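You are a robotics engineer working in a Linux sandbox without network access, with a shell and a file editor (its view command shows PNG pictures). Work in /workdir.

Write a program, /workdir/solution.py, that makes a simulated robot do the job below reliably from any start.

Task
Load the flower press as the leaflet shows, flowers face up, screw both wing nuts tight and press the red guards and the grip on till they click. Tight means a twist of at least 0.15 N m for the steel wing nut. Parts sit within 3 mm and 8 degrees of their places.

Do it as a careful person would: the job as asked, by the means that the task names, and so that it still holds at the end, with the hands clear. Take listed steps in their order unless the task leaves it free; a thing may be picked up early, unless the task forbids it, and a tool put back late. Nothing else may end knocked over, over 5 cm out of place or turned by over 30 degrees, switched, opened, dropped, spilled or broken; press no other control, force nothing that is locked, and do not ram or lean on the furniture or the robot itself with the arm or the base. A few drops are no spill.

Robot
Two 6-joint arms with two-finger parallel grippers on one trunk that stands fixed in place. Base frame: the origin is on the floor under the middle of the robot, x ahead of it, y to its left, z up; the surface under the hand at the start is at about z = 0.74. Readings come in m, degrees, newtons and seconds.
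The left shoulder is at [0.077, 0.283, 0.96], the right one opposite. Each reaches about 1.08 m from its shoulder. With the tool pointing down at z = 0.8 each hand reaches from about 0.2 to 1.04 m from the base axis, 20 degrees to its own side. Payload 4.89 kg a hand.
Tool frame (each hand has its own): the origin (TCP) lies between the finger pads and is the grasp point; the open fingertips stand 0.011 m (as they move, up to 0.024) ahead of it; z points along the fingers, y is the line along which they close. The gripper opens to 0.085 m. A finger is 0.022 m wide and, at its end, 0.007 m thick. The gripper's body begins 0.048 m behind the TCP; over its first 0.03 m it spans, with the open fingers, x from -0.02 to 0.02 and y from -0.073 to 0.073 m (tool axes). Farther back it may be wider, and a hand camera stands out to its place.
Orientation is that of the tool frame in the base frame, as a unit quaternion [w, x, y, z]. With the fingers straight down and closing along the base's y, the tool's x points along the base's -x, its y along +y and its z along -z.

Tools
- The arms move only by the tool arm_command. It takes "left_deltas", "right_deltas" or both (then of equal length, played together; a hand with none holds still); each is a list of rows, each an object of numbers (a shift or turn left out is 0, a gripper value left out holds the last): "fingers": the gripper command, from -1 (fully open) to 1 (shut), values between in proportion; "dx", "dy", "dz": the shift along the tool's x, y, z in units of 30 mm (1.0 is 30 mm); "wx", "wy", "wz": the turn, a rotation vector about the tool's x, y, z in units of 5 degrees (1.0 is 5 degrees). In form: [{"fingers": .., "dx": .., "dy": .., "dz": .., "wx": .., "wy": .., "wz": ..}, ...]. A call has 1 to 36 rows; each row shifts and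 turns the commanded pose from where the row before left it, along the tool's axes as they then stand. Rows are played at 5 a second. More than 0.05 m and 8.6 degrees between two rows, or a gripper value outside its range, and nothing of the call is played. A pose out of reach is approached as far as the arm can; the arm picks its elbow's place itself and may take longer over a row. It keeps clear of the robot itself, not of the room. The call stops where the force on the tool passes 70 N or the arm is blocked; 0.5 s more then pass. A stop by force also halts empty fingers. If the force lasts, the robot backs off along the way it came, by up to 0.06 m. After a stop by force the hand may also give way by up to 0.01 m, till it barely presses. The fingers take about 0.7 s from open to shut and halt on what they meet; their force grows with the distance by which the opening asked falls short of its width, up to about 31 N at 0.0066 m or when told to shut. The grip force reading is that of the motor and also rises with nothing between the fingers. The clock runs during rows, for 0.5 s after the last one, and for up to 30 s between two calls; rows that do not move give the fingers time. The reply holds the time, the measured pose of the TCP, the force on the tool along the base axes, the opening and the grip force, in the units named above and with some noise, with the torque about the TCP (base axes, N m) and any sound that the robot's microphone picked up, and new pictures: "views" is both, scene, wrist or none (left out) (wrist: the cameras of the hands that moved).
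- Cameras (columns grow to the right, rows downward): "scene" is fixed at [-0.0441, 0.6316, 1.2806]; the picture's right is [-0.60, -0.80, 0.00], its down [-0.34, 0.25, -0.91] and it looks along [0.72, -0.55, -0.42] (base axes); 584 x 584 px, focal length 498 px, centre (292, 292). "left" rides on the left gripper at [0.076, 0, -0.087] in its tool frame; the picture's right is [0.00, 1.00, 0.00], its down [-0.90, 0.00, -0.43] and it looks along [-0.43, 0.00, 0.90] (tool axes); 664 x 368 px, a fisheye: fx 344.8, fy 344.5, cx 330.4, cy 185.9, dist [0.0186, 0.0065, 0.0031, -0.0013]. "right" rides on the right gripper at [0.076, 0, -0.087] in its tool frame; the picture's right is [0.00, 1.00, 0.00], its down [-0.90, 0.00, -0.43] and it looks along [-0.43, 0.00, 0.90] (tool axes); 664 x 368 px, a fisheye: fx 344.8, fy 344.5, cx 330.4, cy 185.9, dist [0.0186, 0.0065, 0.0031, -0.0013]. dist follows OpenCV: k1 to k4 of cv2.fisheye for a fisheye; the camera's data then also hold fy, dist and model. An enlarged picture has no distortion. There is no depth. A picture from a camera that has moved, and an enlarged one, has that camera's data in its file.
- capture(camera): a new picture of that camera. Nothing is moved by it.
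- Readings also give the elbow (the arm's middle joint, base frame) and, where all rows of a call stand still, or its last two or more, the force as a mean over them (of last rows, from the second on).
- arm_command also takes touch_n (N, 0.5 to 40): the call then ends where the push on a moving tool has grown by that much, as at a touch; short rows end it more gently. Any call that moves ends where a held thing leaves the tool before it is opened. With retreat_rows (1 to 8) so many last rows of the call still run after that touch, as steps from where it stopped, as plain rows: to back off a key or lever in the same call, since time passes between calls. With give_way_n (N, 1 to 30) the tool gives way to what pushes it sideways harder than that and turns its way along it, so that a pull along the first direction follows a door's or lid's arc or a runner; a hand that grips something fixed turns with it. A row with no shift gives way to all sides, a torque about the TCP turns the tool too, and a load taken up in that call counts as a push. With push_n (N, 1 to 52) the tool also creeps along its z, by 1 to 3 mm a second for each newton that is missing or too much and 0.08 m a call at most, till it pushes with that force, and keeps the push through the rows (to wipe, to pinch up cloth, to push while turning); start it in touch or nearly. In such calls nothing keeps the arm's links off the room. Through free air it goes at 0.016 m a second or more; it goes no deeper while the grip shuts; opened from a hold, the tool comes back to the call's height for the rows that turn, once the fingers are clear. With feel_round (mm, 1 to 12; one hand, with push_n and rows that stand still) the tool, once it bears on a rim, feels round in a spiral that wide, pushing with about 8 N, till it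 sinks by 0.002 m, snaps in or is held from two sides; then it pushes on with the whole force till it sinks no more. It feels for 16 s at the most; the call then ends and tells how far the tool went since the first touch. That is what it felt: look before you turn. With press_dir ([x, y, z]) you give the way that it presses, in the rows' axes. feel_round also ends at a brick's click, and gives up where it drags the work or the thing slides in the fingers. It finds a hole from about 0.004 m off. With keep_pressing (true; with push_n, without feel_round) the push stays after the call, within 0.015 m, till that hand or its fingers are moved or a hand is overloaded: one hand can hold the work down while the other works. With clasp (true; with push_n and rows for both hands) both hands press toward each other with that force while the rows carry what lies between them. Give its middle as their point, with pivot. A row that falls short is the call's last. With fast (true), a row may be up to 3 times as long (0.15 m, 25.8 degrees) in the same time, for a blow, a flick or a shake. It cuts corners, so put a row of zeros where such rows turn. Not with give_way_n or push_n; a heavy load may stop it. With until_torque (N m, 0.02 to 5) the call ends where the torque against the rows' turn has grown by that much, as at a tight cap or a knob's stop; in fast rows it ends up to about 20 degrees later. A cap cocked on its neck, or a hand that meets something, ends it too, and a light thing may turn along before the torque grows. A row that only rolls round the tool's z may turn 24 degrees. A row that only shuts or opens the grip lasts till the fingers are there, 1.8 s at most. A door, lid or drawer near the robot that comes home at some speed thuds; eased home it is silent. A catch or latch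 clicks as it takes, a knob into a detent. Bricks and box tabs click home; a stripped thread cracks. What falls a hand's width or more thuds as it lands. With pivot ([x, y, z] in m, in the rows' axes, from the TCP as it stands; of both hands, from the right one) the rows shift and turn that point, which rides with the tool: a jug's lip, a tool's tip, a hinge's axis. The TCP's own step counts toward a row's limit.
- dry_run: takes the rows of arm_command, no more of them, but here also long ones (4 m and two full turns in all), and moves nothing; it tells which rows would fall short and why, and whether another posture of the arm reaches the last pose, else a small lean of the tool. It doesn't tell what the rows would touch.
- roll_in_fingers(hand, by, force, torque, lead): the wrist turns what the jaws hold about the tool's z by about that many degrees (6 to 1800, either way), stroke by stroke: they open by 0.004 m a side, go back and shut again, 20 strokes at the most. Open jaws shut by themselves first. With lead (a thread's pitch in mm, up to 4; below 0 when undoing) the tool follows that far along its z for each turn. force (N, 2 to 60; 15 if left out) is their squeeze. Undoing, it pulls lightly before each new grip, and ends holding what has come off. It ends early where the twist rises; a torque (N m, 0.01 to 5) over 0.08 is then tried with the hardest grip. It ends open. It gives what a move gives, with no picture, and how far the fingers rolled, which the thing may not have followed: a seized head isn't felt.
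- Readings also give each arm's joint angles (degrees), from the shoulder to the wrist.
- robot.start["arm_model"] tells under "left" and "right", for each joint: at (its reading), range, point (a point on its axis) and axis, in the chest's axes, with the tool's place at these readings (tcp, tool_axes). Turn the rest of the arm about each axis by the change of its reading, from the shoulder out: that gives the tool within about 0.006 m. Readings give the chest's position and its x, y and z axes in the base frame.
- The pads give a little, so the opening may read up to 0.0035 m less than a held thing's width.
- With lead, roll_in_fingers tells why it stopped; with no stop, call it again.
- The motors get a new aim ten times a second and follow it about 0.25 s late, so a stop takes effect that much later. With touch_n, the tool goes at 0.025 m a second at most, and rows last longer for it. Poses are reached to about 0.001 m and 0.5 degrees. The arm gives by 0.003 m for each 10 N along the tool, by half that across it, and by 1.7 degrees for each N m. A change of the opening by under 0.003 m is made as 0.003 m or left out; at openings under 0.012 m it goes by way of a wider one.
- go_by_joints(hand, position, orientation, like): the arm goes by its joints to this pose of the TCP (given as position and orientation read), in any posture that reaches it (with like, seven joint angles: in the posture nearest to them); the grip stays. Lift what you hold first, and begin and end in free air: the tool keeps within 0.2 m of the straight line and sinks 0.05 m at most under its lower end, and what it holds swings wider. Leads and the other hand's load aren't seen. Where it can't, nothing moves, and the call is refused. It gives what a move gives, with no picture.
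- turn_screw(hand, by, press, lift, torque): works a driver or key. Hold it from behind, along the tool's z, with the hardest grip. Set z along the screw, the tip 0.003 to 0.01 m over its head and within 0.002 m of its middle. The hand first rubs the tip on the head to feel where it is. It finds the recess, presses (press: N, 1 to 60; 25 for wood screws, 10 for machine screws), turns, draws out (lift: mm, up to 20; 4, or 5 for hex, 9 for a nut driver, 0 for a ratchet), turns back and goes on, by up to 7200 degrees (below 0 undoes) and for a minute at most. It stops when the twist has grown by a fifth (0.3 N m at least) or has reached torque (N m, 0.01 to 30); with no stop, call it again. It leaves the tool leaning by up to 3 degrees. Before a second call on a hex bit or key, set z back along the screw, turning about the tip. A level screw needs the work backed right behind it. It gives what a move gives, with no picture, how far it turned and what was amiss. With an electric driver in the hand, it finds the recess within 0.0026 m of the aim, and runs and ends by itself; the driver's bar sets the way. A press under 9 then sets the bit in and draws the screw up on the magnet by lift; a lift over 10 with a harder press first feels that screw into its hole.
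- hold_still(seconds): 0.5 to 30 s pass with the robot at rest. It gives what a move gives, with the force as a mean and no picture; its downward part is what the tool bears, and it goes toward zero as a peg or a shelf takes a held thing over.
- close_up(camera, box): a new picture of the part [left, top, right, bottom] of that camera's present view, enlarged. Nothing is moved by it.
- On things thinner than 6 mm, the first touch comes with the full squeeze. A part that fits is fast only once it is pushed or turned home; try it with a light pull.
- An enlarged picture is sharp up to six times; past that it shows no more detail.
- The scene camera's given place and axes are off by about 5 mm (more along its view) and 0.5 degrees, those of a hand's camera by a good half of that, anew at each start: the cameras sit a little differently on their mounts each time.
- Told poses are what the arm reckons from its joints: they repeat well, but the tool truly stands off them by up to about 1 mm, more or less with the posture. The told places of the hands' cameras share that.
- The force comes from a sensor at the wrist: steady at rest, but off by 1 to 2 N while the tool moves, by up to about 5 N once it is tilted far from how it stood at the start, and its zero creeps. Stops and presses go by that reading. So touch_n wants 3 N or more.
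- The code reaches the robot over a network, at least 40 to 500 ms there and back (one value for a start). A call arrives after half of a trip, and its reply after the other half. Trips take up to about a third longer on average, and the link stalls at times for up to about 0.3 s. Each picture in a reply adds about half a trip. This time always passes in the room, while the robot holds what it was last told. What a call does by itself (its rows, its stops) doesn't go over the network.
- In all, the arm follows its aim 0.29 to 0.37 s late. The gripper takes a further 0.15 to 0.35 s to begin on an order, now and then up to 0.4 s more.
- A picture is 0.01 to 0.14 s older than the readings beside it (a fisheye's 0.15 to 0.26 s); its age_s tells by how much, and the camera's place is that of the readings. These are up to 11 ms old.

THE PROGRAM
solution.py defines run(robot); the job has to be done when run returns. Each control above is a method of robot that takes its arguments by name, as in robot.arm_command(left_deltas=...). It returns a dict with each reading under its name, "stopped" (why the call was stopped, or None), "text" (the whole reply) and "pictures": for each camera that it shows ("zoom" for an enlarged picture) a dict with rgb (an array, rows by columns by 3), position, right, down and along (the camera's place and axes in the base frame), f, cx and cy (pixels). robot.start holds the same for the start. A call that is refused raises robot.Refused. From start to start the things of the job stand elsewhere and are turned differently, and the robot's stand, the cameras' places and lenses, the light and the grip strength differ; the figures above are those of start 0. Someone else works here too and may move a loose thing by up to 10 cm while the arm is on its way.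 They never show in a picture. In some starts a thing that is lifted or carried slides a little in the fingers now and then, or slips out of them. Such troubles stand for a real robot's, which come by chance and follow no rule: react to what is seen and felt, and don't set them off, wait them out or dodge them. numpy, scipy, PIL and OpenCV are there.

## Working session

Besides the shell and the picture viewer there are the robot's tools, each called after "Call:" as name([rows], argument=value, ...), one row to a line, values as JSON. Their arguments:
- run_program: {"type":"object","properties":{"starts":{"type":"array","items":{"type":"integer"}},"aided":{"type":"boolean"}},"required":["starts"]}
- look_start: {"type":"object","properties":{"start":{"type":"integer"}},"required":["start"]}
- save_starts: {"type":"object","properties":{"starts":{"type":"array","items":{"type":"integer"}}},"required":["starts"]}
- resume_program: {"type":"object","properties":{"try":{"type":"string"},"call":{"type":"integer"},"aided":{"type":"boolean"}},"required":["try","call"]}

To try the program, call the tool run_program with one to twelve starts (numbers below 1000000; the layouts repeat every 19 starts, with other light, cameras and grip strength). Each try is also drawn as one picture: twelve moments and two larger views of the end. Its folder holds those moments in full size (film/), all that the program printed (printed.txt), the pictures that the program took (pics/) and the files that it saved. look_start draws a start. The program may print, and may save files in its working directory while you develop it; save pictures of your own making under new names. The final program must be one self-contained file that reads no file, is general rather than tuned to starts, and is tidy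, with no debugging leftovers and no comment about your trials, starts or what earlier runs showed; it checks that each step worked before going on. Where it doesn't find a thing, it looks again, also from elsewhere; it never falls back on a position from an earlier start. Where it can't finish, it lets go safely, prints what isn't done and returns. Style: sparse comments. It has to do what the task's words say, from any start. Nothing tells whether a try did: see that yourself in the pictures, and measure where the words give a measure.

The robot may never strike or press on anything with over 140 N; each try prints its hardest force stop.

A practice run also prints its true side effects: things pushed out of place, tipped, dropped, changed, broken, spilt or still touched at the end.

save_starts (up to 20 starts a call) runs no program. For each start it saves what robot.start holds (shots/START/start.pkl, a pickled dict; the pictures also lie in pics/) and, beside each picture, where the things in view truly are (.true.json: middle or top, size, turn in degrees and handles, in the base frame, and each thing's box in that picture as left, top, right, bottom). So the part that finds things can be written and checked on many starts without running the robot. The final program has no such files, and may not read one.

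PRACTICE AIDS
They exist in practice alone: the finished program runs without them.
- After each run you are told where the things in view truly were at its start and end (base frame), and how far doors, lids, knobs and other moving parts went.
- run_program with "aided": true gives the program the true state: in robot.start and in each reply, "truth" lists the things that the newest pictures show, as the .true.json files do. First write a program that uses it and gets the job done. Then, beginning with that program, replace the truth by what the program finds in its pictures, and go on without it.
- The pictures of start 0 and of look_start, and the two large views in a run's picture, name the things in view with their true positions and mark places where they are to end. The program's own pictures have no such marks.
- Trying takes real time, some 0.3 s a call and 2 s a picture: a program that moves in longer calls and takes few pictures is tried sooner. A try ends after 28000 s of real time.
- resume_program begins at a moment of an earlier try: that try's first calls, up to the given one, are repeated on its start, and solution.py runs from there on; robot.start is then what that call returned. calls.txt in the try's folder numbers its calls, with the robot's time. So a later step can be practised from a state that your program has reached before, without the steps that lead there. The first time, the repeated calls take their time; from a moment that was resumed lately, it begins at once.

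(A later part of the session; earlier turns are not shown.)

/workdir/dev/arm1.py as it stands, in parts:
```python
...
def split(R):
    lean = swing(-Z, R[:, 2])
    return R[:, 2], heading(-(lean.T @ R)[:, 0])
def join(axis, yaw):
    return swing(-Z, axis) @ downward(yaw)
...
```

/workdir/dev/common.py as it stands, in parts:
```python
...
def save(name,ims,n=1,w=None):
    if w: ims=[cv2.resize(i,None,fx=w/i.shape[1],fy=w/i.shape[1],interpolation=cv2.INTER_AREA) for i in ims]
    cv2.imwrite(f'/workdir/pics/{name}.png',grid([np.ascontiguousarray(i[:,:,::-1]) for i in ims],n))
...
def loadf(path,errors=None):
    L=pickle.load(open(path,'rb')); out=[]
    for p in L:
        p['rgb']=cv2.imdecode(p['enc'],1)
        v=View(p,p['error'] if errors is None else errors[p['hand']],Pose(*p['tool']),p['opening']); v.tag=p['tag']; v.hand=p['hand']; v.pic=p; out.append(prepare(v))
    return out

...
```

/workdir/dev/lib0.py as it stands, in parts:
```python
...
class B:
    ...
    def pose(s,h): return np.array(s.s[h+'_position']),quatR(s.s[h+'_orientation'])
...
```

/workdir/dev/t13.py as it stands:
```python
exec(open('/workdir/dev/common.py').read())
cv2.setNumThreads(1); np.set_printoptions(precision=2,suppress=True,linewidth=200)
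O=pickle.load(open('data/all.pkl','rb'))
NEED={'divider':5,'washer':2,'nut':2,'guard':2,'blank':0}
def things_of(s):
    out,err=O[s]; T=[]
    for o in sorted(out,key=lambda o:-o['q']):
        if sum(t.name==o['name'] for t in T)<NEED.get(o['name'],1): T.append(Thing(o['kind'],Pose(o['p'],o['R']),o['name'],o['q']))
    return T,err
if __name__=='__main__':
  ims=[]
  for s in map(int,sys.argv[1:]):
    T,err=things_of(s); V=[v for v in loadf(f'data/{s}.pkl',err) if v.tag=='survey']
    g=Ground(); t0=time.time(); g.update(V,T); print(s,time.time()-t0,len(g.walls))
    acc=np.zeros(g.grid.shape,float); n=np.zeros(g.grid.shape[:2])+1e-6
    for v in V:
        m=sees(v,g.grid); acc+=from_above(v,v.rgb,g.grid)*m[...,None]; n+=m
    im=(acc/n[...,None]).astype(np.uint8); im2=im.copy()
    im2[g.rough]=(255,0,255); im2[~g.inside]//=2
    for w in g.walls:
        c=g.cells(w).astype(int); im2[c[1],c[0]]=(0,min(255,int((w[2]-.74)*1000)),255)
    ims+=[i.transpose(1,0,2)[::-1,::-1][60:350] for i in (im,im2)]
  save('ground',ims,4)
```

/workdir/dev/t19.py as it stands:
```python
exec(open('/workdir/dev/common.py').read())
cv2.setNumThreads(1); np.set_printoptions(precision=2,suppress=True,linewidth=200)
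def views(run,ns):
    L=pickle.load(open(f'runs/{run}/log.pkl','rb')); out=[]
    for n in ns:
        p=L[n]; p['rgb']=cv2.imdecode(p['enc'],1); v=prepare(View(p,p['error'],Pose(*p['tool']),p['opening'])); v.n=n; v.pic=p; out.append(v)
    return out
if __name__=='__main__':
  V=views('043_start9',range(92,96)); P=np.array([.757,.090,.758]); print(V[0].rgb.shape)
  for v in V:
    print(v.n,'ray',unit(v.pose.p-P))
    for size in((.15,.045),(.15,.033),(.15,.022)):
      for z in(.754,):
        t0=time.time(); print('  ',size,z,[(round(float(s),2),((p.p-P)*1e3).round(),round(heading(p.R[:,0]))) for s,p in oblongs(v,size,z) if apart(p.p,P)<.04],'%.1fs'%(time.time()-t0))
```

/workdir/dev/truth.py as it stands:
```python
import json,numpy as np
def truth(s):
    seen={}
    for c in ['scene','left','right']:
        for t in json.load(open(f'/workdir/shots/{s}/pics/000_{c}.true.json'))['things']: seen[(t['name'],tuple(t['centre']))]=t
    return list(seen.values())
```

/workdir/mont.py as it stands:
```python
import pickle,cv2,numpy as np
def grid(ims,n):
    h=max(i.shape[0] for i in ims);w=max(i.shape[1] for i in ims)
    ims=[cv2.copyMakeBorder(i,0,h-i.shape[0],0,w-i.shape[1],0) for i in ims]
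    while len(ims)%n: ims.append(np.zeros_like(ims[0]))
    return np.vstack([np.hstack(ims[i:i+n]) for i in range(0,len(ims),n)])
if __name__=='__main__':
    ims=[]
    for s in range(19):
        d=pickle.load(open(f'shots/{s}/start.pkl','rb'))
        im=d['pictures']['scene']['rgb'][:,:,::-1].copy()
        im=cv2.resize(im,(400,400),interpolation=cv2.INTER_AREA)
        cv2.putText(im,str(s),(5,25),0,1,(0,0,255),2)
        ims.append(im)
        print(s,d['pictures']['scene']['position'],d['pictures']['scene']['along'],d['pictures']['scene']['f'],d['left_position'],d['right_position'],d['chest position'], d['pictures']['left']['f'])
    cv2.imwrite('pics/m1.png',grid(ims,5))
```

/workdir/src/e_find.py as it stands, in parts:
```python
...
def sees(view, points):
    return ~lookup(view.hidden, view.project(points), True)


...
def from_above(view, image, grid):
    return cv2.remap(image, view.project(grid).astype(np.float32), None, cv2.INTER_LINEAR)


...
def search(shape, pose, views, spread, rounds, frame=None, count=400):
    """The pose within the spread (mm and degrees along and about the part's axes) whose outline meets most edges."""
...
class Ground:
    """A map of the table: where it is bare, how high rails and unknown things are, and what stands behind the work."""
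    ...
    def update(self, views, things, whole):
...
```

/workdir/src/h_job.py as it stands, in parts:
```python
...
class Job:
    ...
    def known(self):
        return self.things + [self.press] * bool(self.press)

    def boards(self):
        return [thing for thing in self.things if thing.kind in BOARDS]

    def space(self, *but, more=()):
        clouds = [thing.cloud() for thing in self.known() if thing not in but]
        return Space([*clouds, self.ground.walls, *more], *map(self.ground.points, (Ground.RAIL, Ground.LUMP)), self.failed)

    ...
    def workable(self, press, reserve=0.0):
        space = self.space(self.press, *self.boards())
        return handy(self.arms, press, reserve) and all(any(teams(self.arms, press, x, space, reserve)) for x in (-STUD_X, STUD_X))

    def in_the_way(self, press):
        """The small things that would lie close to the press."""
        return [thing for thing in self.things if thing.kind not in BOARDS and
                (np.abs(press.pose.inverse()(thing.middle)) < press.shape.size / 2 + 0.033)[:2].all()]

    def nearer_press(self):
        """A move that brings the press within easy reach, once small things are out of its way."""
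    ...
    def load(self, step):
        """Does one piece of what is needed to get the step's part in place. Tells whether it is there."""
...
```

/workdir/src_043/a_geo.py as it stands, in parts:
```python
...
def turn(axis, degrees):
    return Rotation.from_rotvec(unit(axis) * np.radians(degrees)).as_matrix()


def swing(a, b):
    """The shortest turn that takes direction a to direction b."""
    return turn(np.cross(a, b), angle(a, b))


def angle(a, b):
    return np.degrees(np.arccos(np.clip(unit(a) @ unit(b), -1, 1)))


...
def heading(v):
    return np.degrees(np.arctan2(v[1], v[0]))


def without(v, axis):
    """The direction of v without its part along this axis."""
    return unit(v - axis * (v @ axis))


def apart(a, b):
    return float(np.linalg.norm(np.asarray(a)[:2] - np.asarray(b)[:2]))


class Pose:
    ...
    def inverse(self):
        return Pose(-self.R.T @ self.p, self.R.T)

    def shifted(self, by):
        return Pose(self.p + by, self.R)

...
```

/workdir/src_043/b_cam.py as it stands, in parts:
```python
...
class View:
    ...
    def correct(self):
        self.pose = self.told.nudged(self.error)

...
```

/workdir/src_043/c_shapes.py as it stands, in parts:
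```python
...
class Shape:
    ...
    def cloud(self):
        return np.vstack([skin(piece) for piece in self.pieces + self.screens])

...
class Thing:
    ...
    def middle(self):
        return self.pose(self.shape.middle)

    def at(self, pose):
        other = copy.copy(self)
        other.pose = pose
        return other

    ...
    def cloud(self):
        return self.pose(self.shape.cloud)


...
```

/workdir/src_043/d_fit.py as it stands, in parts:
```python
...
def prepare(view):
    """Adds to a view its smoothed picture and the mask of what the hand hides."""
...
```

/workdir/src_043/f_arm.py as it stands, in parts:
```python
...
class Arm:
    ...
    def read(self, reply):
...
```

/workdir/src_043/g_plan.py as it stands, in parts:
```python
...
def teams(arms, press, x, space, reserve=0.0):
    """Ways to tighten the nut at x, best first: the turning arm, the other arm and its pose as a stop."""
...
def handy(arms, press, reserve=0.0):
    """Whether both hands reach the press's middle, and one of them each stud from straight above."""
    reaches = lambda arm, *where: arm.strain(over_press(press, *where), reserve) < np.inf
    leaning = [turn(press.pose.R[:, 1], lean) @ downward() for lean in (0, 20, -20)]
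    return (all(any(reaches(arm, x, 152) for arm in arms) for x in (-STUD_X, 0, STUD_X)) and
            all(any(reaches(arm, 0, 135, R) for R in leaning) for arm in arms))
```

```bash
cd /workdir; sed -n '/#269  ! load/,$p' runs/044_start2/log.txt | grep -v "push_n" | cut -c1-230 | head -70; grep -n "left the tool" runs/0[34]*/log.txt | cut -c1-200
```

```text
 590.7 #269  ! load Trouble('the pink slipped out')
 590.7 #269  > recover
 592.1 #270  > load pink@0,20
 605.6 #275     ~ fit_press fit [v93,v94] q0.79 d [-0.24  0.03 -0.05] rot [ 0. -0. -0.]
 605.6 #275    = press (700.7 208.0 740.0 y96.2 t0.0)
 605.6 #275    ~ see_part best_of [v93,v94] q0.73 d [ 1.03  0.72 -4.27] rot [-0.4  0.7 -0.1]
 605.6 #275   = see_part None
 605.6 #275   > look_for_lost
 625.9 #283    > search [v95,v96,v97,v98] [14,36,60,95]
 663.5 #287      ~ examine best_of [v99,v100] q0.89 d [-0.01  0.01 -0.54] rot [ 0.2  1.4 -0. ]
 663.5 #287     = inspect True pink(659.3 90.5 750.4 y85.0 t26.5) q0.89
 663.5 #287    = things missing {}
 672.1 #291    ~ examine best_of [v101,v102] q0.90 d [-0.14  0.06 -0.37] rot [-0.2 -2.  -0.1]
 672.1 #291   = inspect True pink(659.3 90.6 751.0 y84.9 t28.6) q0.90
 672.1 #291   = detour None
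 672.1 #291   = hemmed_in False
 672.1 #291   > drag pink(659.3 90.6 751.0 y84.9 t28.6) q0.90
 681.2 #294    . l {'touch_n': 4} [658.8  90.2 779. ] F [0.9, -0.7, 0.8] M [0.1, 0.13, 0.01] w 0.0 stopped in row 7 (left hand): the force on the tool changed by as much as was asked; the commanded pose now lies on the row's line,
 691.4 #301  = load False
 691.4 #301  > load pink@0,20
 691.4 #301   > look_for_lost
 710.7 #310    > search [v103,v104,v105,v106] [14,36,60,95]
 748.0 #314      ~ examine best_of [v107,v108] q0.91 d [-0.15 -0.3  -0.43] rot [0.2 0.4 0.1]
 748.0 #314     = inspect True pink(645.5 79.8 740.4 y90.3 t0.4) q0.91
 748.0 #314    = things missing {}
 756.7 #318    ~ examine best_of [v109,v110] q0.91 d [-0.01  0.02 -0.68] rot [-0.2 -0.2 -0.1]
 756.7 #318   = inspect True pink(645.5 79.8 740.1 y90.3 t0.1) q0.91
 756.7 #318   > take pink(645.5 79.8 740.1 y90.3 t0.1) q0.91 Move[left c1.8 d3.2 drop3 to(700.7 208.0 759.9 y96.2 t0.0)]
 763.3 #321    ~ take fit [v111] q1.00 d [-0.22  0.09 -0.34] rot [ 0.2 -0.  -0. ]
 770.5 #324   = took pink(9.8 -0.0 21.3 y-0.2 t179.4) q0.91 tool (646.2 70.1 761.1 y-90 t0.6) w 0.0452
 770.5 #324   > put_on pink@0,20 Move[left c1.8 d3.2 drop3 to(700.7 208.0 759.9 y96.2 t0.0)]
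 772.7 #325    . l {} [634.5 177.7 875.4] F [0.8, -0.4, -0.8] M [0.07, 0.11, 0.0] w 0.0 heard: thud, thud stopped in row 8 (left hand): the held thing left the tool; the commanded pose is now the measured one
 772.7 #325   ! put_on Trouble('the pink slipped out')
 772.7 #325  ! load Trouble('the pink slipped out')
 772.7 #325  > recover
 774.2 #326  > load pink@0,20
 782.5 #331     ~ fit_press fit [v112,v113] q0.88 d [ 0.5  -0.09 -0.23] rot [-0.  -0.   0.1]
 782.5 #331    = press (701.2 207.9 739.8 y96.3 t0.0)
 782.5 #331    ~ see_part best_of [v112,v113] q0.73 d [ 0.75  0.76 -4.25] rot [-0.1  0.4 -0.1]
 782.5 #331   = see_part None
 782.5 #331   > look_for_lost
 802.5 #339    > search [v114,v115,v116,v117] [14,36,60,95]
 802.5 #339    = things missing {'pink': 1, 'blank': 1}
 875.2 #369    > search [14] [14]
 875.2 #369    = things missing {'pink': 1, 'blank': 1}
 926.8 #399   > search [14] [14,50]
 926.8 #399   = things missing {'pink': 1, 'blank': 1}
 982.9 #429   > search [14] [14,50]
 982.9 #429   = things missing {'pink': 1, 'blank': 1}
1041.6 #459   > search [14] [14,50]
1080.5 #463     ~ examine best_of [v174,v175] q0.44 d [ 5.44 14.29  5.83] rot [124.9  -5.3  -3.5]
1080.5 #463    = inspect False blank(712.2 -639.8 784.8 y0.2 t87.6) q0.44
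1080.5 #463   = things missing {'pink': 1, 'blank': 1}
1126.8 #493   > search [14] [14,50]
1126.8 #493   = things missing {'pink': 1, 'blank': 1}
1201.6 #523   > search [14] [14,50]
1201.6 #523   = things missing {'pink': 1, 'blank': 1}
1276.1 #553   > search [14] [14,50]
1276.1 #553   = things missing {'pink': 1, 'blank': 1}
1276.1 #553  ! load GiveUp('no pink can be found')
1276.1 #553  > withdraw
1276.1 #553   > recover
runs/039_start14/log.txt:309: 931.1 #451    . r {} [ 570.6 -482.6  802.4] F [2.1, 1.0, -0.6] M [-0.05, 0.28, 0.2] w 0.0 stopped in row 2 (right hand): the held thing left the tool; the commanded pose 
runs/039_start14/log.txt:338:1017.8 #490    . r {} [ 687.2 -162.7  840. ] F [-0.1, 0.7, 0.2] M [-0.05, -0.03, 0.04] w 0.0 stopped in row 7 (right hand): the held thing left the tool; the commanded pos
runs/039_start14/log.txt:397:1167.8 #562    . r {} [ 583.  -140.1  769.8] F [0.9, -1.2, 3.5] M [-0.06, 0.03, 0.05] w 0.014 stopped in row 1 (right hand): the held thing left the tool; the commanded po
runs/039_start14/log.txt:411:1193.1 #576    . r {'touch_n': 4} [ 608.5 -127.4  774.8] F [0.9, 0.8, 2.8] M [0.06, -0.04, 0.03] w 0.0 stopped in row 7 (right hand): the held thing left the tool; the com
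runs/039_start14/log.txt:495:1588.3 #719   . r {} [839.7 -22.5 838. ] F [-1.4, 1.3, 0.1] M [-0.11, -0.12, -0.02] w 0.0213 stopped in row 4 (right hand): the held thing left the tool; the commanded pos
runs/039_start14/log.txt:502:1597.9 #726   . r {'until_torque': 0.25} [838.7 -26.5 837.2] F [1.5, 1.6, -0.3] M [-0.1, 0.1, -0.02] w 0.0259 stopped in row 6 (right hand): the held thing left the tool; 
runs/039_start14/log.txt:606:2219.2 #962   . l {} [686.3   1.9 838.3] F [0.0, 0.1, 1.4] M [-0.04, 0.01, -0.01] w 0.0273 stopped in row 3 (left hand): the held thing left the tool; the commanded pose i
runs/039_start14/log.txt:608:2222.6 #964   . l {} [686.8   2.7 837.9] F [-0.1, -0.1, 2.1] M [-0.01, 0.08, 0.01] w 0.02 stopped in row 4 (left hand): the held thing left the tool; the commanded pose is
runs/043_start13/log.txt:87: 360.9 #146    . l {'touch_n': 6} [772.   32.7 791. ] F [0.1, 0.1, 1.5] M [-0.01, 0.11, 0.02] w 0.0341 stopped in row 16 (left hand): the held thing left the tool; the comm
runs/043_start13/log.txt:195: 678.2 #287    . l {} [734.5 425.8 813.2] F [0.2, -0.5, 0.4] M [0.08, 0.04, -0.01] w 0.0087 stopped in row 4 (left hand): the held thing left the tool; the commanded pose 
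runs/043_start9/log.txt:157: 612.2 #230    . l {} [747.7 196.2 875.2] F [-0.3, 0.8, 0.1] M [-0.11, -0.04, 0.02] w 0.0163 stopped in row 13 (left hand): the held thing left the tool; the commanded pose
runs/043_start9/log.txt:178: 699.0 #258    . l {} [726.3  74.9 884.5] F [-0.8, 0.7, 0.8] M [-0.12, -0.13, 0.02] w 0.0332 heard: thud stopped in row 13 (left hand): the held thing left the tool; the co
runs/044_start2/log.txt:189: 590.7 #269    . r {} [648.2 139.7 880.8] F [-0.3, 0.2, 0.7] M [-0.01, -0.03, 0.0] w 0.0 stopped in row 17 (right hand): the held thing left the tool; the commanded pose is
runs/044_start2/log.txt:229: 772.7 #325    . l {} [634.5 177.7 875.4] F [0.8, -0.4, -0.8] M [0.07, 0.11, 0.0] w 0.0 heard: thud, thud stopped in row 8 (left hand): the held thing left the tool; the co
```

```bash
cd /workdir; cat > dev/slides.py <<'E'
import re,glob,sys
for f in sorted(sum((glob.glob(f'runs/{p}*/log.txt') for p in sys.argv[1:]),[])):
    o=[]; cur=None
    for l in open(f):
        m=re.search(r'= took (\w+)\(([-\d.]+) ([-\d.]+) ([-\d.]+)',l)
        if m: cur=[m[1][:3]+m[4]]; o.append(cur); t0=float(l.split()[0]); continue
        if cur is None: continue
        m=re.search(r'~ see_load (\w+) \[v\d+\] q([\d.]+) d \[(.*?)\] rot \[(.*?)\]',l)
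        if m:
            d=list(map(float,m[3].split())); r=list(map(float,m[4].split()))
            if max(map(abs,d))>1.6 or max(map(abs,r))>4: cur.append('%sdz%.1f/r%.0f'%('B' if m[1]=='best_of' else '',d[2],max(map(abs,r))))
        if 'slipped out' in l and '! load' in l: cur.append('OUT@%.0fs'%(float(l.split()[0])-t0)); cur=None
        if '= release' in l: cur=None
    if o: print(f.split('/')[1],' '.join(':'.join(c) for c in o))
E
python3 dev/slides.py 039 043 044
```

```text
039_start11 div21.6 pin22.0 div22.4 yel22.4 div16.9 blu23.5 div16.5 pur16.4 div21.5 top23.4 was24.1 was26.1 nut28.4 nut30.3 nut25.4:Bdz-2.3/r1 nut30.8 gua21.6:Bdz-5.7/r14 gua28.8 gua28.4 gri32.9
039_start14 div21.9 pin21.6 div22.6 yel21.3 div22.6 blu21.5 div16.9 pur15.3 div22.1 top21.9:Bdz-6.5/r3 was26.8 was25.1 nut28.3:OUT@1s nut27.7 nut30.2:OUT@2s nut12.9 nut15.1:Bdz-2.1/r11 nut13.5:dz-0.3/r4 nut16.8:Bdz-3.1/r15:OUT@6s nut15.8:Bdz-4.0/r0 nut27.5 nut29.9 nut28.8:dz0.0/r6:Bdz-2.0/r2 nut29.5 gua28.2 gua28.2 gri35.5
043_start0 div17.4 div21.9 div21.2 div17.5
043_start13 bas26.2 div17.5 pin17.3 div21.7:OUT@14s yel18.0 div17.6 blu17.5 div16.9:Bdz3.6/r3 pur18.2 div17.4:OUT@2s div21.2 top22.8 was23.5 was21.2 nut16.0 nut25.0 nut30.0 nut26.2 nut29.8 gua29.2 gua31.1 gri34.5
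043_start6 div17.3 pin17.2 div24.9 yel17.0 div22.1 blu17.3 div21.7 pur21.2 div17.5 top40.7 was23.0 was23.2 nut26.4 nut29.7 nut26.6 nut29.1 gua28.9 gua29.2 gri35.6:dz0.2/r0
043_start8 div17.8 pin21.7 div16.9 blu21.2 top36.8 yel17.0 div17.3 blu21.5 div16.9 pur21.3 div17.2 top21.7 was23.8 was23.4 nut25.8:Bdz-9.2/r2 nut31.4:Bdz0.2/r9 nut26.1 nut28.4 gua29.3 gua28.5 gri35.0
043_start9 bas15.0 div17.3 pin17.6 div21.5 yel16.2:Bdz-3.5/r3 div22.0 blu17.4 div17.6:OUT@4s div21.9:OUT@3s div17.1 pur17.7 gri23.2:Bdz-3.5/r10 top21.3 nut17.0:Bdz-6.5/r3
044_start0 div16.1 pin17.9
044_start2 gua28.6 was23.3 div17.2 top21.7 bas26.6:dz-1.7/r1:Bdz-4.7/r4 div16.9:dz-2.5/r3 pin21.8:OUT@4s pin21.3:OUT@2s
044_start3 div16.3 pin17.5
```

```bash
cd /workdir; for r in 043_start6 043_start8 043_start9 043_start13; do echo $r; grep -A4 "> take \(div\|pin\|yel\|blu\|pur\|top\)" runs/$r/log.txt | python3 -c "
import sys,re
t=sys.stdin.read()
for b in t.split('> take ')[1:]:
    m=re.match(r'(\w+)\((.*?)\).*?Move\[(\w+) (c\S+) (d\S+)',b); k=re.search(r'= took \w+\((.*?)\).*tool \((.*?)\)',b)
    print('  ',m[1][:3],m[2],m[4],m[5],'TOUCH' if 'touch_n' in b.split('= took')[0] else '',k and k[1].split()[:3],k and k[2])
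"; done
```

```text
043_start6
   div 830.7 258.4 750.4 y170.1 t0.3 c1.1 d7.0  ['10.8', '0.0', '17.3'] 841.5 256.9 767.5 y-10 t0.3
   pin 842.3 -315.8 750.3 y-1.2 t0.9 c1.1 d7.0  ['-10.2', '0.0', '17.2'] 832.3 -316.2 767.3 y-1 t0.5
   div 922.5 115.8 740.2 y171.7 t0.1 c1.8 d3.2  ['-8.0', '0.0', '24.9'] 910.5 117.0 763.4 y-8 t10.0
   yel 841.3 -163.8 750.0 y-6.3 t0.6 c1.1 d7.0  ['-10.2', '0.0', '17.0'] 831.0 -162.9 766.7 y-6 t0.3
   div 847.8 344.5 750.3 y-2.5 t0.7 c1.4 d7.0 TOUCH ['30.4', '0.0', '22.1'] 877.7 344.0 772.2 y-2 t0.6
   blu 837.2 -243.5 749.6 y0.9 t0.3 c1.1 d7.0  ['-9.6', '0.0', '17.3'] 827.5 -244.4 767.1 y1 t0.0
   div 853.9 414.0 750.4 y176.8 t0.7 c1.4 d7.0 TOUCH ['29.7', '-0.0', '21.7'] 883.4 413.2 772.1 y-3 t0.2
   pur 810.3 -419.7 747.3 y2.0 t16.8 c2.2 d0.6  None None
   pur 837.7 -463.3 740.1 y-1.7 t0.1 c1.5 d3.2  ['10.4', '-0.0', '21.2'] 848.2 -463.3 761.1 y-2 t0.0
   div 838.9 531.0 747.7 y159.8 t5.8 c1.1 d7.0  ['-10.6', '-0.0', '17.5'] 827.1 535.4 764.1 y-20 t5.0
   top 1000.4 -21.2 740.2 y129.8 t0.3 c2.7 d6.0  ['-16.0', '0.0', '40.7'] 977.6 6.7 764.3 y-50 t35.0
043_start8
   div 742.6 123.4 749.0 y2.0 t0.3 c0.7 d7.0  ['-9.7', '-0.0', '17.8'] 732.9 122.3 767.1 y2 t0.3
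   pin 756.4 -356.5 750.8 y-4.0 t0.2 c1.0 d7.0 TOUCH ['10.3', '0.0', '21.7'] 766.5 -357.6 772.5 y-4 t0.0
   div 717.4 217.8 749.4 y4.4 t0.2 c0.8 d7.0  ['9.9', '-0.0', '16.9'] 727.3 218.6 766.0 y4 t0.4
   blu 731.9 -276.7 750.8 y0.2 t0.1 c3.4 d3.2  ['10.2', '0.0', '21.2'] 742.0 -277.1 771.8 y0 t0.2
   top 718.8 -158.1 750.5 y177.5 t0.8 c5.5 d2.7  ['19.2', '0.0', '36.8'] 749.4 -160.3 778.5 y-2 t20.2
   yel 731.7 -208.9 750.6 y0.9 t0.2 c0.9 d7.0  ['10.7', '-0.0', '17.0'] 742.5 -208.7 767.8 y1 t0.3
   div 720.6 291.2 748.9 y1.6 t0.4 c1.2 d7.0  ['10.3', '0.0', '17.3'] 730.8 292.4 766.3 y2 t0.3
   blu 612.7 -412.0 740.6 y-59.9 t0.3 c1.3 d3.6 TOUCH ['9.7', '0.0', '21.5'] 617.5 -420.5 762.2 y-60 t0.1
   div 718.3 358.2 749.1 y1.7 t0.1 c0.8 d7.0  ['10.1', '-0.0', '16.9'] 728.5 359.0 765.8 y2 t0.3
   pur 826.0 -473.8 740.4 y18.7 t0.3 c1.3 d3.3  ['10.2', '-0.0', '21.3'] 835.2 -470.5 762.2 y19 t0.1
   div 733.9 454.4 749.2 y8.9 t0.4 c0.8 d7.0  ['9.9', '0.0', '17.2'] 743.9 455.7 766.4 y9 t0.3
   top 868.7 -37.1 741.1 y90.4 t1.7 c1.2 d6.0  ['9.4', '-0.0', '21.7'] 870.2 -46.3 762.3 y-90 t1.2
043_start9
   div 780.6 386.6 749.6 y0.1 t0.6 c1.0 d7.0  ['10.0', '0.0', '17.3'] 790.5 386.3 767.0 y0 t0.3
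   pin 785.1 -259.5 750.8 y1.7 t0.1 c1.9 d7.0  ['-9.8', '-0.0', '17.6'] 775.3 -259.7 768.6 y1 t0.4
   div 780.5 238.7 749.9 y2.1 t0.1 c1.7 d3.2  ['-30.2', '-0.0', '21.5'] 750.5 237.2 771.3 y1 t0.1
   yel 769.4 -108.3 750.5 y1.8 t0.3 c1.9 d7.0  ['-10.6', '-0.0', '16.2'] 758.6 -108.6 766.2 y1 t0.6
   div 777.2 305.7 749.2 y2.7 t0.1 c1.4 d7.0 TOUCH ['-29.2', '-0.0', '22.0'] 748.0 304.2 771.5 y3 t0.0
   blu 861.3 -182.2 747.6 y9.3 t5.2 c1.6 d7.0  ['10.6', '0.0', '17.4'] 870.5 -181.7 766.1 y9 t4.8
   div 782.6 466.4 749.3 y2.6 t0.2 c1.0 d7.0  ['10.1', '0.0', '17.6'] 792.6 466.6 767.2 y3 t0.3
   div 753.0 274.6 749.4 y140.1 t0.1 c1.1 d7.0 TOUCH ['9.9', '0.0', '21.9'] 760.2 267.6 771.4 y-40 t0.2
   div 788.5 554.1 750.5 y2.4 t0.9 c1.1 d7.0  ['10.1', '0.0', '17.1'] 799.0 554.9 767.0 y2 t0.9
   pur 859.5 -353.3 747.6 y26.9 t4.8 c1.7 d7.0  ['9.4', '-0.0', '17.7'] 866.7 -350.6 766.3 y27 t5.4
   top 808.8 -38.1 749.3 y0.7 t1.2 c3.0 d6.0  ['29.1', '0.0', '21.3'] 838.2 -36.2 771.3 y1 t1.2
043_start13
   div 741.9 283.3 749.2 y171.6 t0.5 c0.7 d7.0  ['-9.9', '0.0', '17.5'] 732.2 284.7 766.9 y-8 t0.3
   pin 728.4 -359.9 749.8 y-3.1 t0.6 c1.1 d7.0  ['-10.0', '-0.0', '17.3'] 718.7 -359.5 766.7 y-3 t0.6
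   div 709.5 206.2 749.6 y-2.7 t0.3 c1.3 d7.0 TOUCH ['-29.7', '-0.0', '21.7'] 679.9 207.8 771.1 y-3 t0.3
   yel 729.0 -211.8 749.7 y-1.1 t0.7 c1.1 d7.0  ['-9.0', '0.0', '18.0'] 720.1 -211.7 767.1 y-1 t0.4
   div 726.7 363.4 749.8 y0.3 t0.2 c1.0 d7.0  ['-9.8', '0.0', '17.6'] 716.6 363.5 767.4 y0 t0.3
   blu 737.7 -285.9 749.7 y-2.5 t0.6 c1.1 d7.0  ['-9.8', '-0.0', '17.5'] 728.1 -285.2 766.9 y-2 t0.5
   div 744.0 128.8 749.6 y-2.7 t0.2 c1.6 d7.0  ['50.3', '-0.0', '16.9'] 794.0 127.2 767.0 y-3 t0.5
   pur 736.5 -453.9 749.4 y8.3 t0.7 c0.9 d7.0  ['-9.2', '0.0', '18.2'] 727.0 -455.1 767.4 y9 t0.3
   div 760.1 445.0 749.7 y163.5 t0.4 c1.4 d7.0  ['-29.9', '0.0', '17.4'] 731.4 453.5 767.3 y-16 t0.2
   div 759.6 445.5 749.4 y163.6 t0.4 c1.2 d7.0 TOUCH ['30.1', '0.0', '21.2'] 788.6 436.7 770.8 y-16 t0.2
   top 769.5 -103.9 750.0 y141.0 t23.4 c2.1 d2.6  ['14.1', '-0.0', '22.8'] 784.8 -100.4 771.7 y-37 t24.5
```

```bash
cd /workdir; cat dev/t17.py; cat > dev/t24.py <<'E'
exec(open('/workdir/dev/t13.py').read().split("if __name__")[0])
ims=[]
for s in map(int,sys.argv[1:]):
    T,err=things_of(s); V=[v for v in loadf(f'data/{s}.pkl',err) if v.tag=='survey']
    g=Ground(); g.update(V,T,True)
    acc=np.zeros(g.grid.shape,float); n=np.zeros(g.grid.shape[:2])+1e-6
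    for v in V:
        m=sees(v,g.grid); acc+=from_above(v,v.rgb,g.grid)*m[...,None]; n+=m
    im=(acc/n[...,None]).astype(np.uint8); im2=im.copy()
    im2[g.height==g.RAIL]=(255,0,255); im2[g.height==g.LUMP]=(0,0,255); im2[~g.table]//=3
    ims+=[cv2.resize(np.ascontiguousarray(i.transpose(1,0,2)[::-1,::-1][110:345]),None,fx=1.5,fy=1.5) for i in (im,im2)]
save('ground',ims,2)
E
OMP_NUM_THREADS=1 python3 dev/t24.py 2 6 8
```

```text
exec(open('/workdir/dev/t13.py').read().split("if __name__")[0])
ims=[]
for s in map(int,sys.argv[1:]):
    T,err=things_of(s); V=[v for v in loadf(f'data/{s}.pkl',err) if v.tag=='survey']
    g=Ground(); g.update(V,T,True)
    acc=np.zeros(g.grid.shape,float); n=np.zeros(g.grid.shape[:2])+1e-6
    for v in V:
        m=sees(v,g.grid); acc+=from_above(v,v.rgb,g.grid)*m[...,None]; n+=m
    im=(acc/n[...,None]).astype(np.uint8); im2=im.copy()
    im2[g.height==g.RAIL]=(255,0,255); im2[g.height==g.LUMP]=(0,0,255); im2[~g.inside]//=2
    for t in T: im2[g.fill(t.cloud())]=(0,255,0) if t.kind!='base' else (255,0,0)
    ims+=[cv2.resize(i.transpose(1,0,2)[::-1,::-1][100:350],None,fx=1.5,fy=1.5) for i in (im,im2)]
save('ground',ims,2)
```

View /workdir/pics/ground.png

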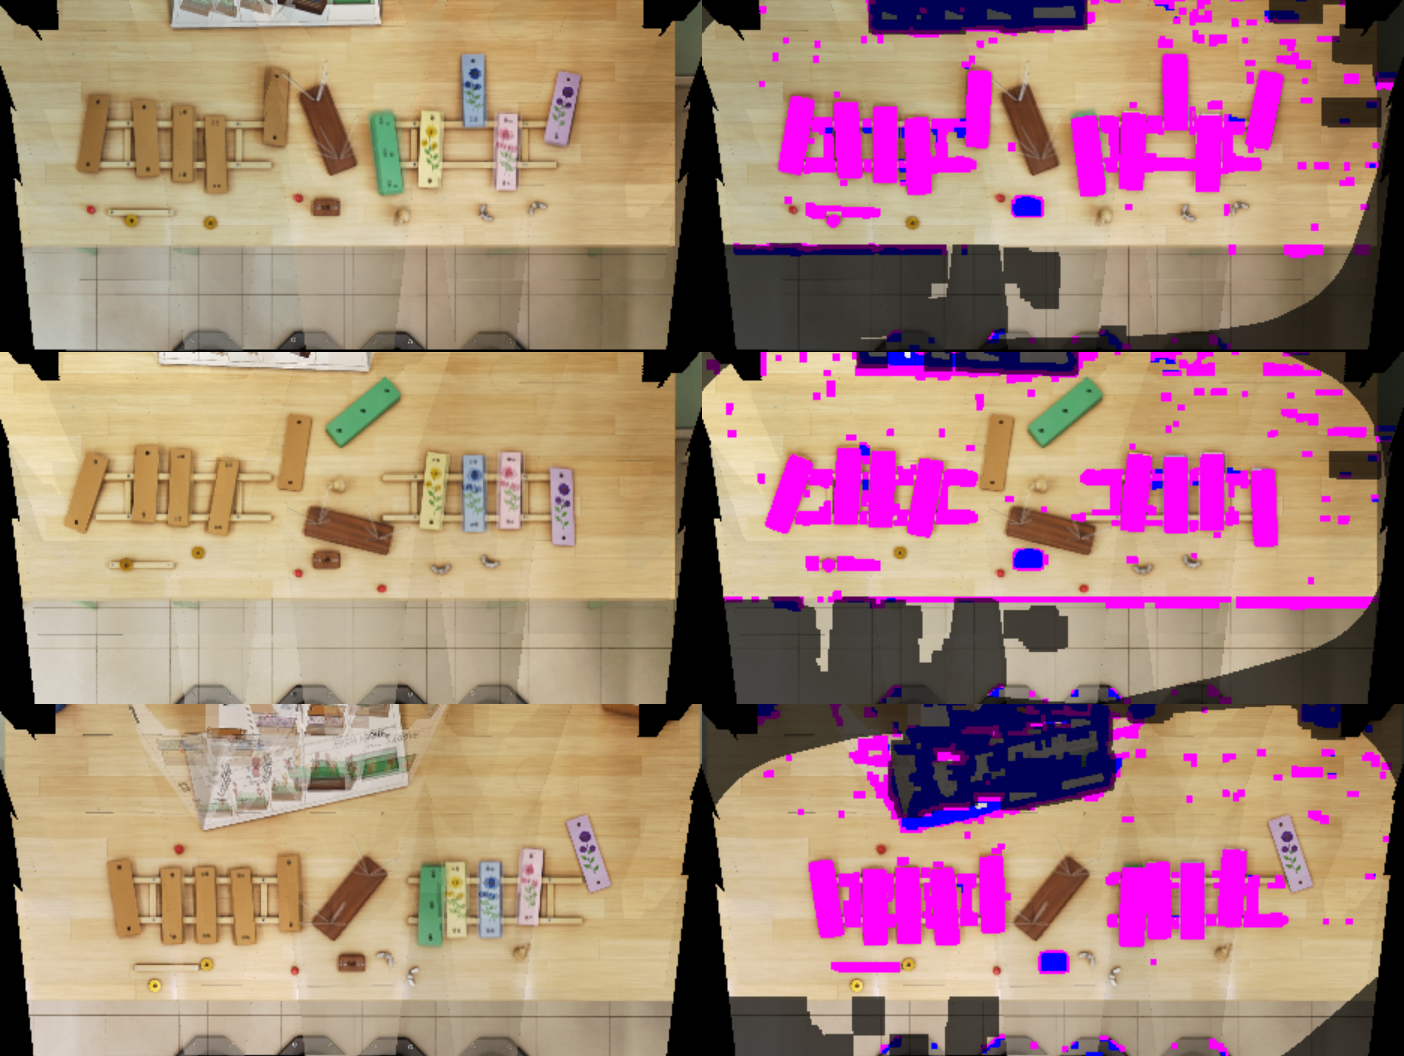

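```bash
cd /workdir; cat > dev/t25.py <<'E'
exec(open('/workdir/dev/t14.py').read().split("def job")[0])
def setup(s):
    T,err=things_of(s); V=[v for v in loadf(f'data/{s}.pkl',err) if v.tag=='survey']
    j=Job(Fake); j.press=[t for t in T if t.kind=='base'][0]; j.things=[t for t in T if t.kind!='base']; j.ground.update(V,T,True); del V
    j.press.pose=Pose([*j.press.pose.p[:2],.74],turn(Z,heading(j.press.pose.R[:,0])))
    return j
def job(s):
    j=setup(s); front=min(t.cloud()[:,0].min() for t in j.known()); p=j.press
    o=[s,'front %.3f'%front,'press',p.pose.p[:2].round(3),round(heading(p.pose.R[:,0])),'handy',handy(j.arms,p),[any(teams(j.arms,p,x,j.space(p,*j.boards()))) for x in(-61,61)]]
    if not j.workable(p):
        m=j.nearer_press(); o+=['->',m and (m.place.pose.p[:2].round(3),round(heading(m.place.pose.R[:,0])),round(m.cost,1),len(j.in_the_way(p.at(m.place.pose))))]
    print(*o,flush=True)
np.set_printoptions(precision=3)
if __name__=='__main__': mp.Pool(2).map(job,list(map(int,sys.argv[1:])) or range(19),1)
E
OMP_NUM_THREADS=1 python3 dev/t25.py | sort -n
```

```text
0 front 0.543 press [0.791 0.043] 55 handy True [True, True]
1 front 0.606 press [0.797 0.019] 167 handy False [True, True] -> (array([0.787, 0.029]), 167, np.float64(2.2), 0)
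2 front 0.664 press [0.86  0.046] 21 handy False [False, False] -> (array([0.79 , 0.006]), 21, np.float64(3.3), 0)
3 front 0.499 press [0.683 0.044] 84 handy True [True, True]
4 front 0.649 press [ 0.841 -0.022] 22 handy False [False, False] -> (array([ 0.801, -0.042]), 52, np.float64(4.7), 1)
5 front 0.682 press [ 0.859 -0.017] 156 handy False [False, True] -> (array([0.809, 0.003]), 141, np.float64(4.4), 1)
6 front 0.642 press [0.764 0.006] 76 handy True [True, True]
7 front 0.647 press [0.862 0.042] 3 handy False [True, False] -> (array([0.822, 0.062]), 18, np.float64(3.5), 0)
8 front 0.547 press [0.732 0.003] 142 handy True [True, True]
9 front 0.613 press [0.825 0.105] 114 handy False [False, True] -> (array([0.805, 0.105]), 99, np.float64(2.4), 0)
10 front 0.651 press [0.897 0.042] 155 handy False [False, True] -> (array([0.797, 0.042]), -175, np.float64(7.1), 1)
11 front 0.553 press [ 0.748 -0.022] 18 handy True [True, True]
12 front 0.584 press [ 0.804 -0.11 ] 18 handy True [True, True]
13 front 0.560 press [0.822 0.036] 7 handy False [True, False] -> (array([0.802, 0.036]), 7, np.float64(2.5), 0)
14 front 0.535 press [ 0.776 -0.021] 177 handy True [True, True]
15 front 0.502 press [0.761 0.007] 45 handy True [True, True]
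16 front 0.539 press [0.737 0.008] 157 handy True [True, True]
17 front 0.698 press [ 0.89  -0.047] 90 handy False [True, False] -> (array([ 0.86 , -0.047]), 105, np.float64(4.4), 1)
18 front 0.513 press [0.735 0.05 ] 42 handy True [True, True]
```

```bash
cd /workdir; cat > dev/t26.py <<'E'
exec(open('/workdir/dev/t25.py').read().split("def job")[0])
exec(open('/workdir/dev/t19.py').read().split("if __name__")[0].split('\n',1)[1])
T,err=things_of(2); L=pickle.load(open('runs/044_start2/log.pkl','rb'))
ns=[i for i,p in enumerate(L[:28]) if p['tag']=='survey']
V=views('044_start2',ns)
for v in V: v.error=[p for p in L if p['hand']==v.pic['hand']][-1]['error']; v.correct()
j=Job(Fake); j.press=[t for t in T if t.kind=='base'][0]; j.things=[t for t in T if t.kind!='base']; j.ground.update(V,T,True)
j.press.pose=Pose([*j.press.pose.p[:2],.74],turn(Z,heading(j.press.pose.R[:,0])))
ims=[]
def show(V):
    g=j.ground; acc=np.zeros(g.grid.shape,float); n=np.zeros(g.grid.shape[:2])+1e-6
    for v in V:
        m=sees(v,g.grid); acc+=from_above(v,v.rgb,g.grid)*m[...,None]; n+=m
    im=(acc/n[...,None]).astype(np.uint8); im2=im.copy()
    im2[g.height==g.RAIL]=(255,0,255); im2[g.height==g.LUMP]=(0,0,255); im2[~g.inside]//=2
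    ims.extend(cv2.resize(np.ascontiguousarray(i.transpose(1,0,2)[::-1,::-1][130:300,100:330]),None,fx=2.5,fy=2.5) for i in (im,im2))
    m=j.nearer_press(); print(m and (m.place.pose.p[:2].round(3),round(heading(m.place.pose.R[:,0])),round(m.cost,1)))
show(V)
V=views('044_start2',range(32,36)); j.ground.update(V,T,False); show(V)
V=views('044_start2',range(40,44)); j.ground.update(V,T,False); show(V)
save('ground',ims,2)
E
OMP_NUM_THREADS=1 python3 dev/t26.py
```

```text
Traceback (most recent call last):
  File "/workdir/dev/t26.py", line 1, in <module>
    exec(open('/workdir/dev/t25.py').read().split("def job")[0])
    ~~~~^^^^^^^^^^^^^^^^^^^^^^^^^^^^^^^^^^^^^^^^^^^^^^^^^^^^^^^^
  File "<string>", line 1
    exec(open('/workdir/dev/t14.py').read().split("
                                                  ^
SyntaxError: unterminated string literal (detected at line 1)
```

View /workdir/pics/ground.png

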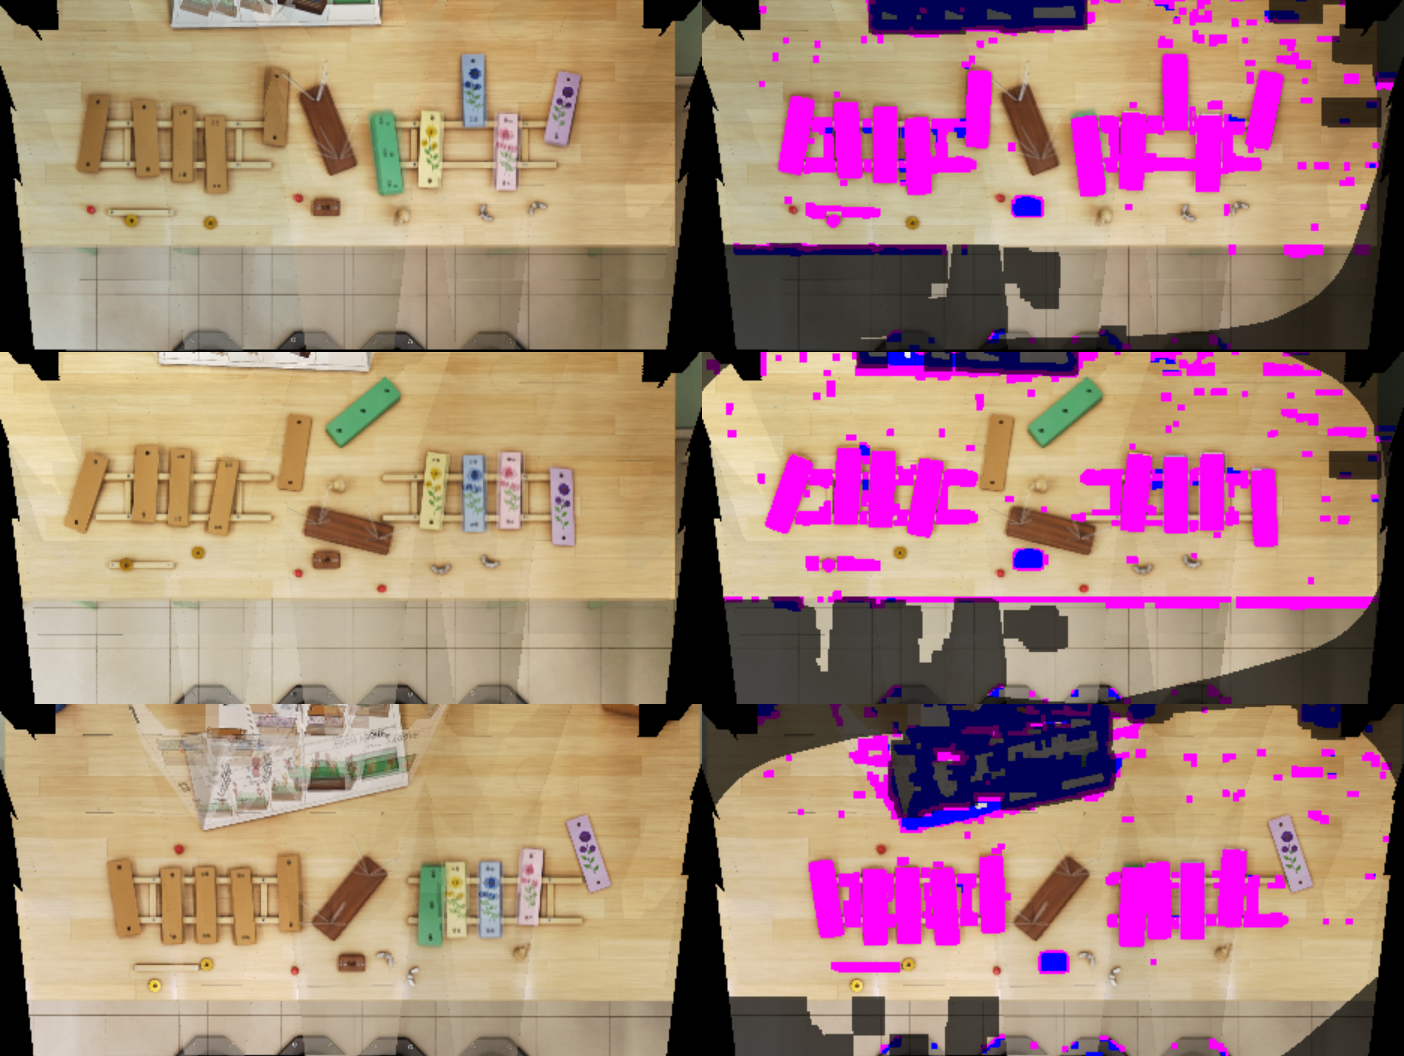

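```bash
cd /workdir; cat > dev/lib.py <<'E'
exec(open('/workdir/dev/common.py').read())
import multiprocessing as mp, re
cv2.setNumThreads(1); np.set_printoptions(precision=3,suppress=True,linewidth=200)
O=pickle.load(open('/workdir/data/all.pkl','rb'))
NEED={'divider':5,'washer':2,'nut':2,'guard':2,'blank':0}
def things_of(s):
    out,err=O[s]; T=[]
    for o in sorted(out,key=lambda o:-o['q']):
        if sum(t.name==o['name'] for t in T)<NEED.get(o['name'],1): T.append(Thing(o['kind'],Pose(o['p'],o['R']),o['name'],o['q']))
    return T,err
class Fake:
    start={'pictures':{'left':{},'right':{}}}
    for n,y in (('left',.5),('right',-.5)): start.update({n+'_orientation':[0,0,1,0],n+'_position':[.5,y,1.],n+'_contact_force':[0]*3,n+'_moment':[0]*3,n+'_grip_width':.085})
def views(run,ns):
    L=pickle.load(open(f'/workdir/runs/{run}/log.pkl','rb')); out=[]
    for n in ns:
        p=L[n]; p['rgb']=cv2.imdecode(p['enc'],1); e=[q for q in L if q['hand']==p['hand']][-1]['error']
        v=prepare(View(p,e,Pose(*p['tool']),p['opening'])); v.n=n; v.pic=p; out.append(v)
    return out
def setup(s,V=None):
    T,err=things_of(s); V=V or [v for v in loadf(f'/workdir/data/{s}.pkl',err) if v.tag=='survey']
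    j=Job(Fake); j.press=[t for t in T if t.kind=='base'][0]; j.things=[t for t in T if t.kind!='base']
    j.press.pose=Pose([*j.press.pose.p[:2],.74],turn(Z,heading(j.press.pose.R[:,0])))
    for t in j.things:
        tr=min(truth(s),key=lambda r:apart(r['centre'],t.middle))
        if t.kind in ('nut','guard','grip'):
            a=t.pose.R[:,2]; R=swing(a,Z if t.kind=='guard' else without(a,Z))@t.pose.R
            if t.kind=='nut': R=swing(R[:,0],without(R[:,0],Z))@R
            t.pose=Pose([*t.middle[:2],.74+{'nut':.0072,'guard':.008,'grip':.014}[t.kind]],R)*Pose(-t.shape.middle)
        else:
            if tr['tilt']<1: t.pose=Pose(t.pose.p,swing(t.pose.R[:,2],Z)@t.pose.R)
            t.pose=t.pose.shifted(Z*max(tr['centre'][2]-t.middle[2],.74-t.cloud()[:,2].min()))
    j.ground.update(V,T,True); j.V=V
    return j
def mosaic(g,V,rows=(110,345),cols=(0,467),k=1.5):
    acc=np.zeros(g.grid.shape,float); n=np.zeros(g.grid.shape[:2])+1e-6
    for v in V:
        m=sees(v,g.grid); acc+=from_above(v,v.rgb,g.grid)*m[...,None]; n+=m
    im=(acc/n[...,None]).astype(np.uint8); im2=im.copy()
    im2[g.height==g.RAIL]=(255,0,255); im2[g.height==g.LUMP]=(0,0,255); im2[~g.inside]//=2
    return [cv2.resize(np.ascontiguousarray(i.transpose(1,0,2)[::-1,::-1][slice(*rows),slice(*cols)]),None,fx=k,fy=k) for i in (im,im2)]
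def desc(m,t):
    if not m: return 'None'
    tool=t.pose*m.grasp.held.inverse(); T=m.place.pose*m.grasp.held.inverse()
    return '%s%.1f/%.0f>%.0f%s'%(m.arm.name[0],m.cost,angle(tool.R[:,2],-Z),angle(T.R[:,2],-Z),'d%d'%m.drop if m.drop>11 else '')
E
cat > dev/t26.py <<'E'
exec(open('/workdir/dev/lib.py').read())
L=pickle.load(open('runs/044_start2/log.pkl','rb'))
j=setup(2,views('044_start2',[i for i,p in enumerate(L[:28]) if p['tag']=='survey'])); ims=[]
def show(V):
    ims.extend(mosaic(j.ground,V,(130,300),(100,330),2.5))
    m=j.nearer_press(); print(m and (m.place.pose.p[:2].round(3),round(heading(m.place.pose.R[:,0])),round(m.cost,1)))
show(j.V)
for ns in(range(32,36),range(40,44)):
    V=views('044_start2',ns); j.ground.update(V,j.known(),False); show(V)
save('ground',ims,2)
E
OMP_NUM_THREADS=1 python3 dev/t26.py
```

```text
(array([0.79 , 0.006]), 21, np.float64(3.3))
(array([0.78 , 0.046]), 81, np.float64(4.7))
(array([0.79 , 0.066]), -54, np.float64(6.1))
```

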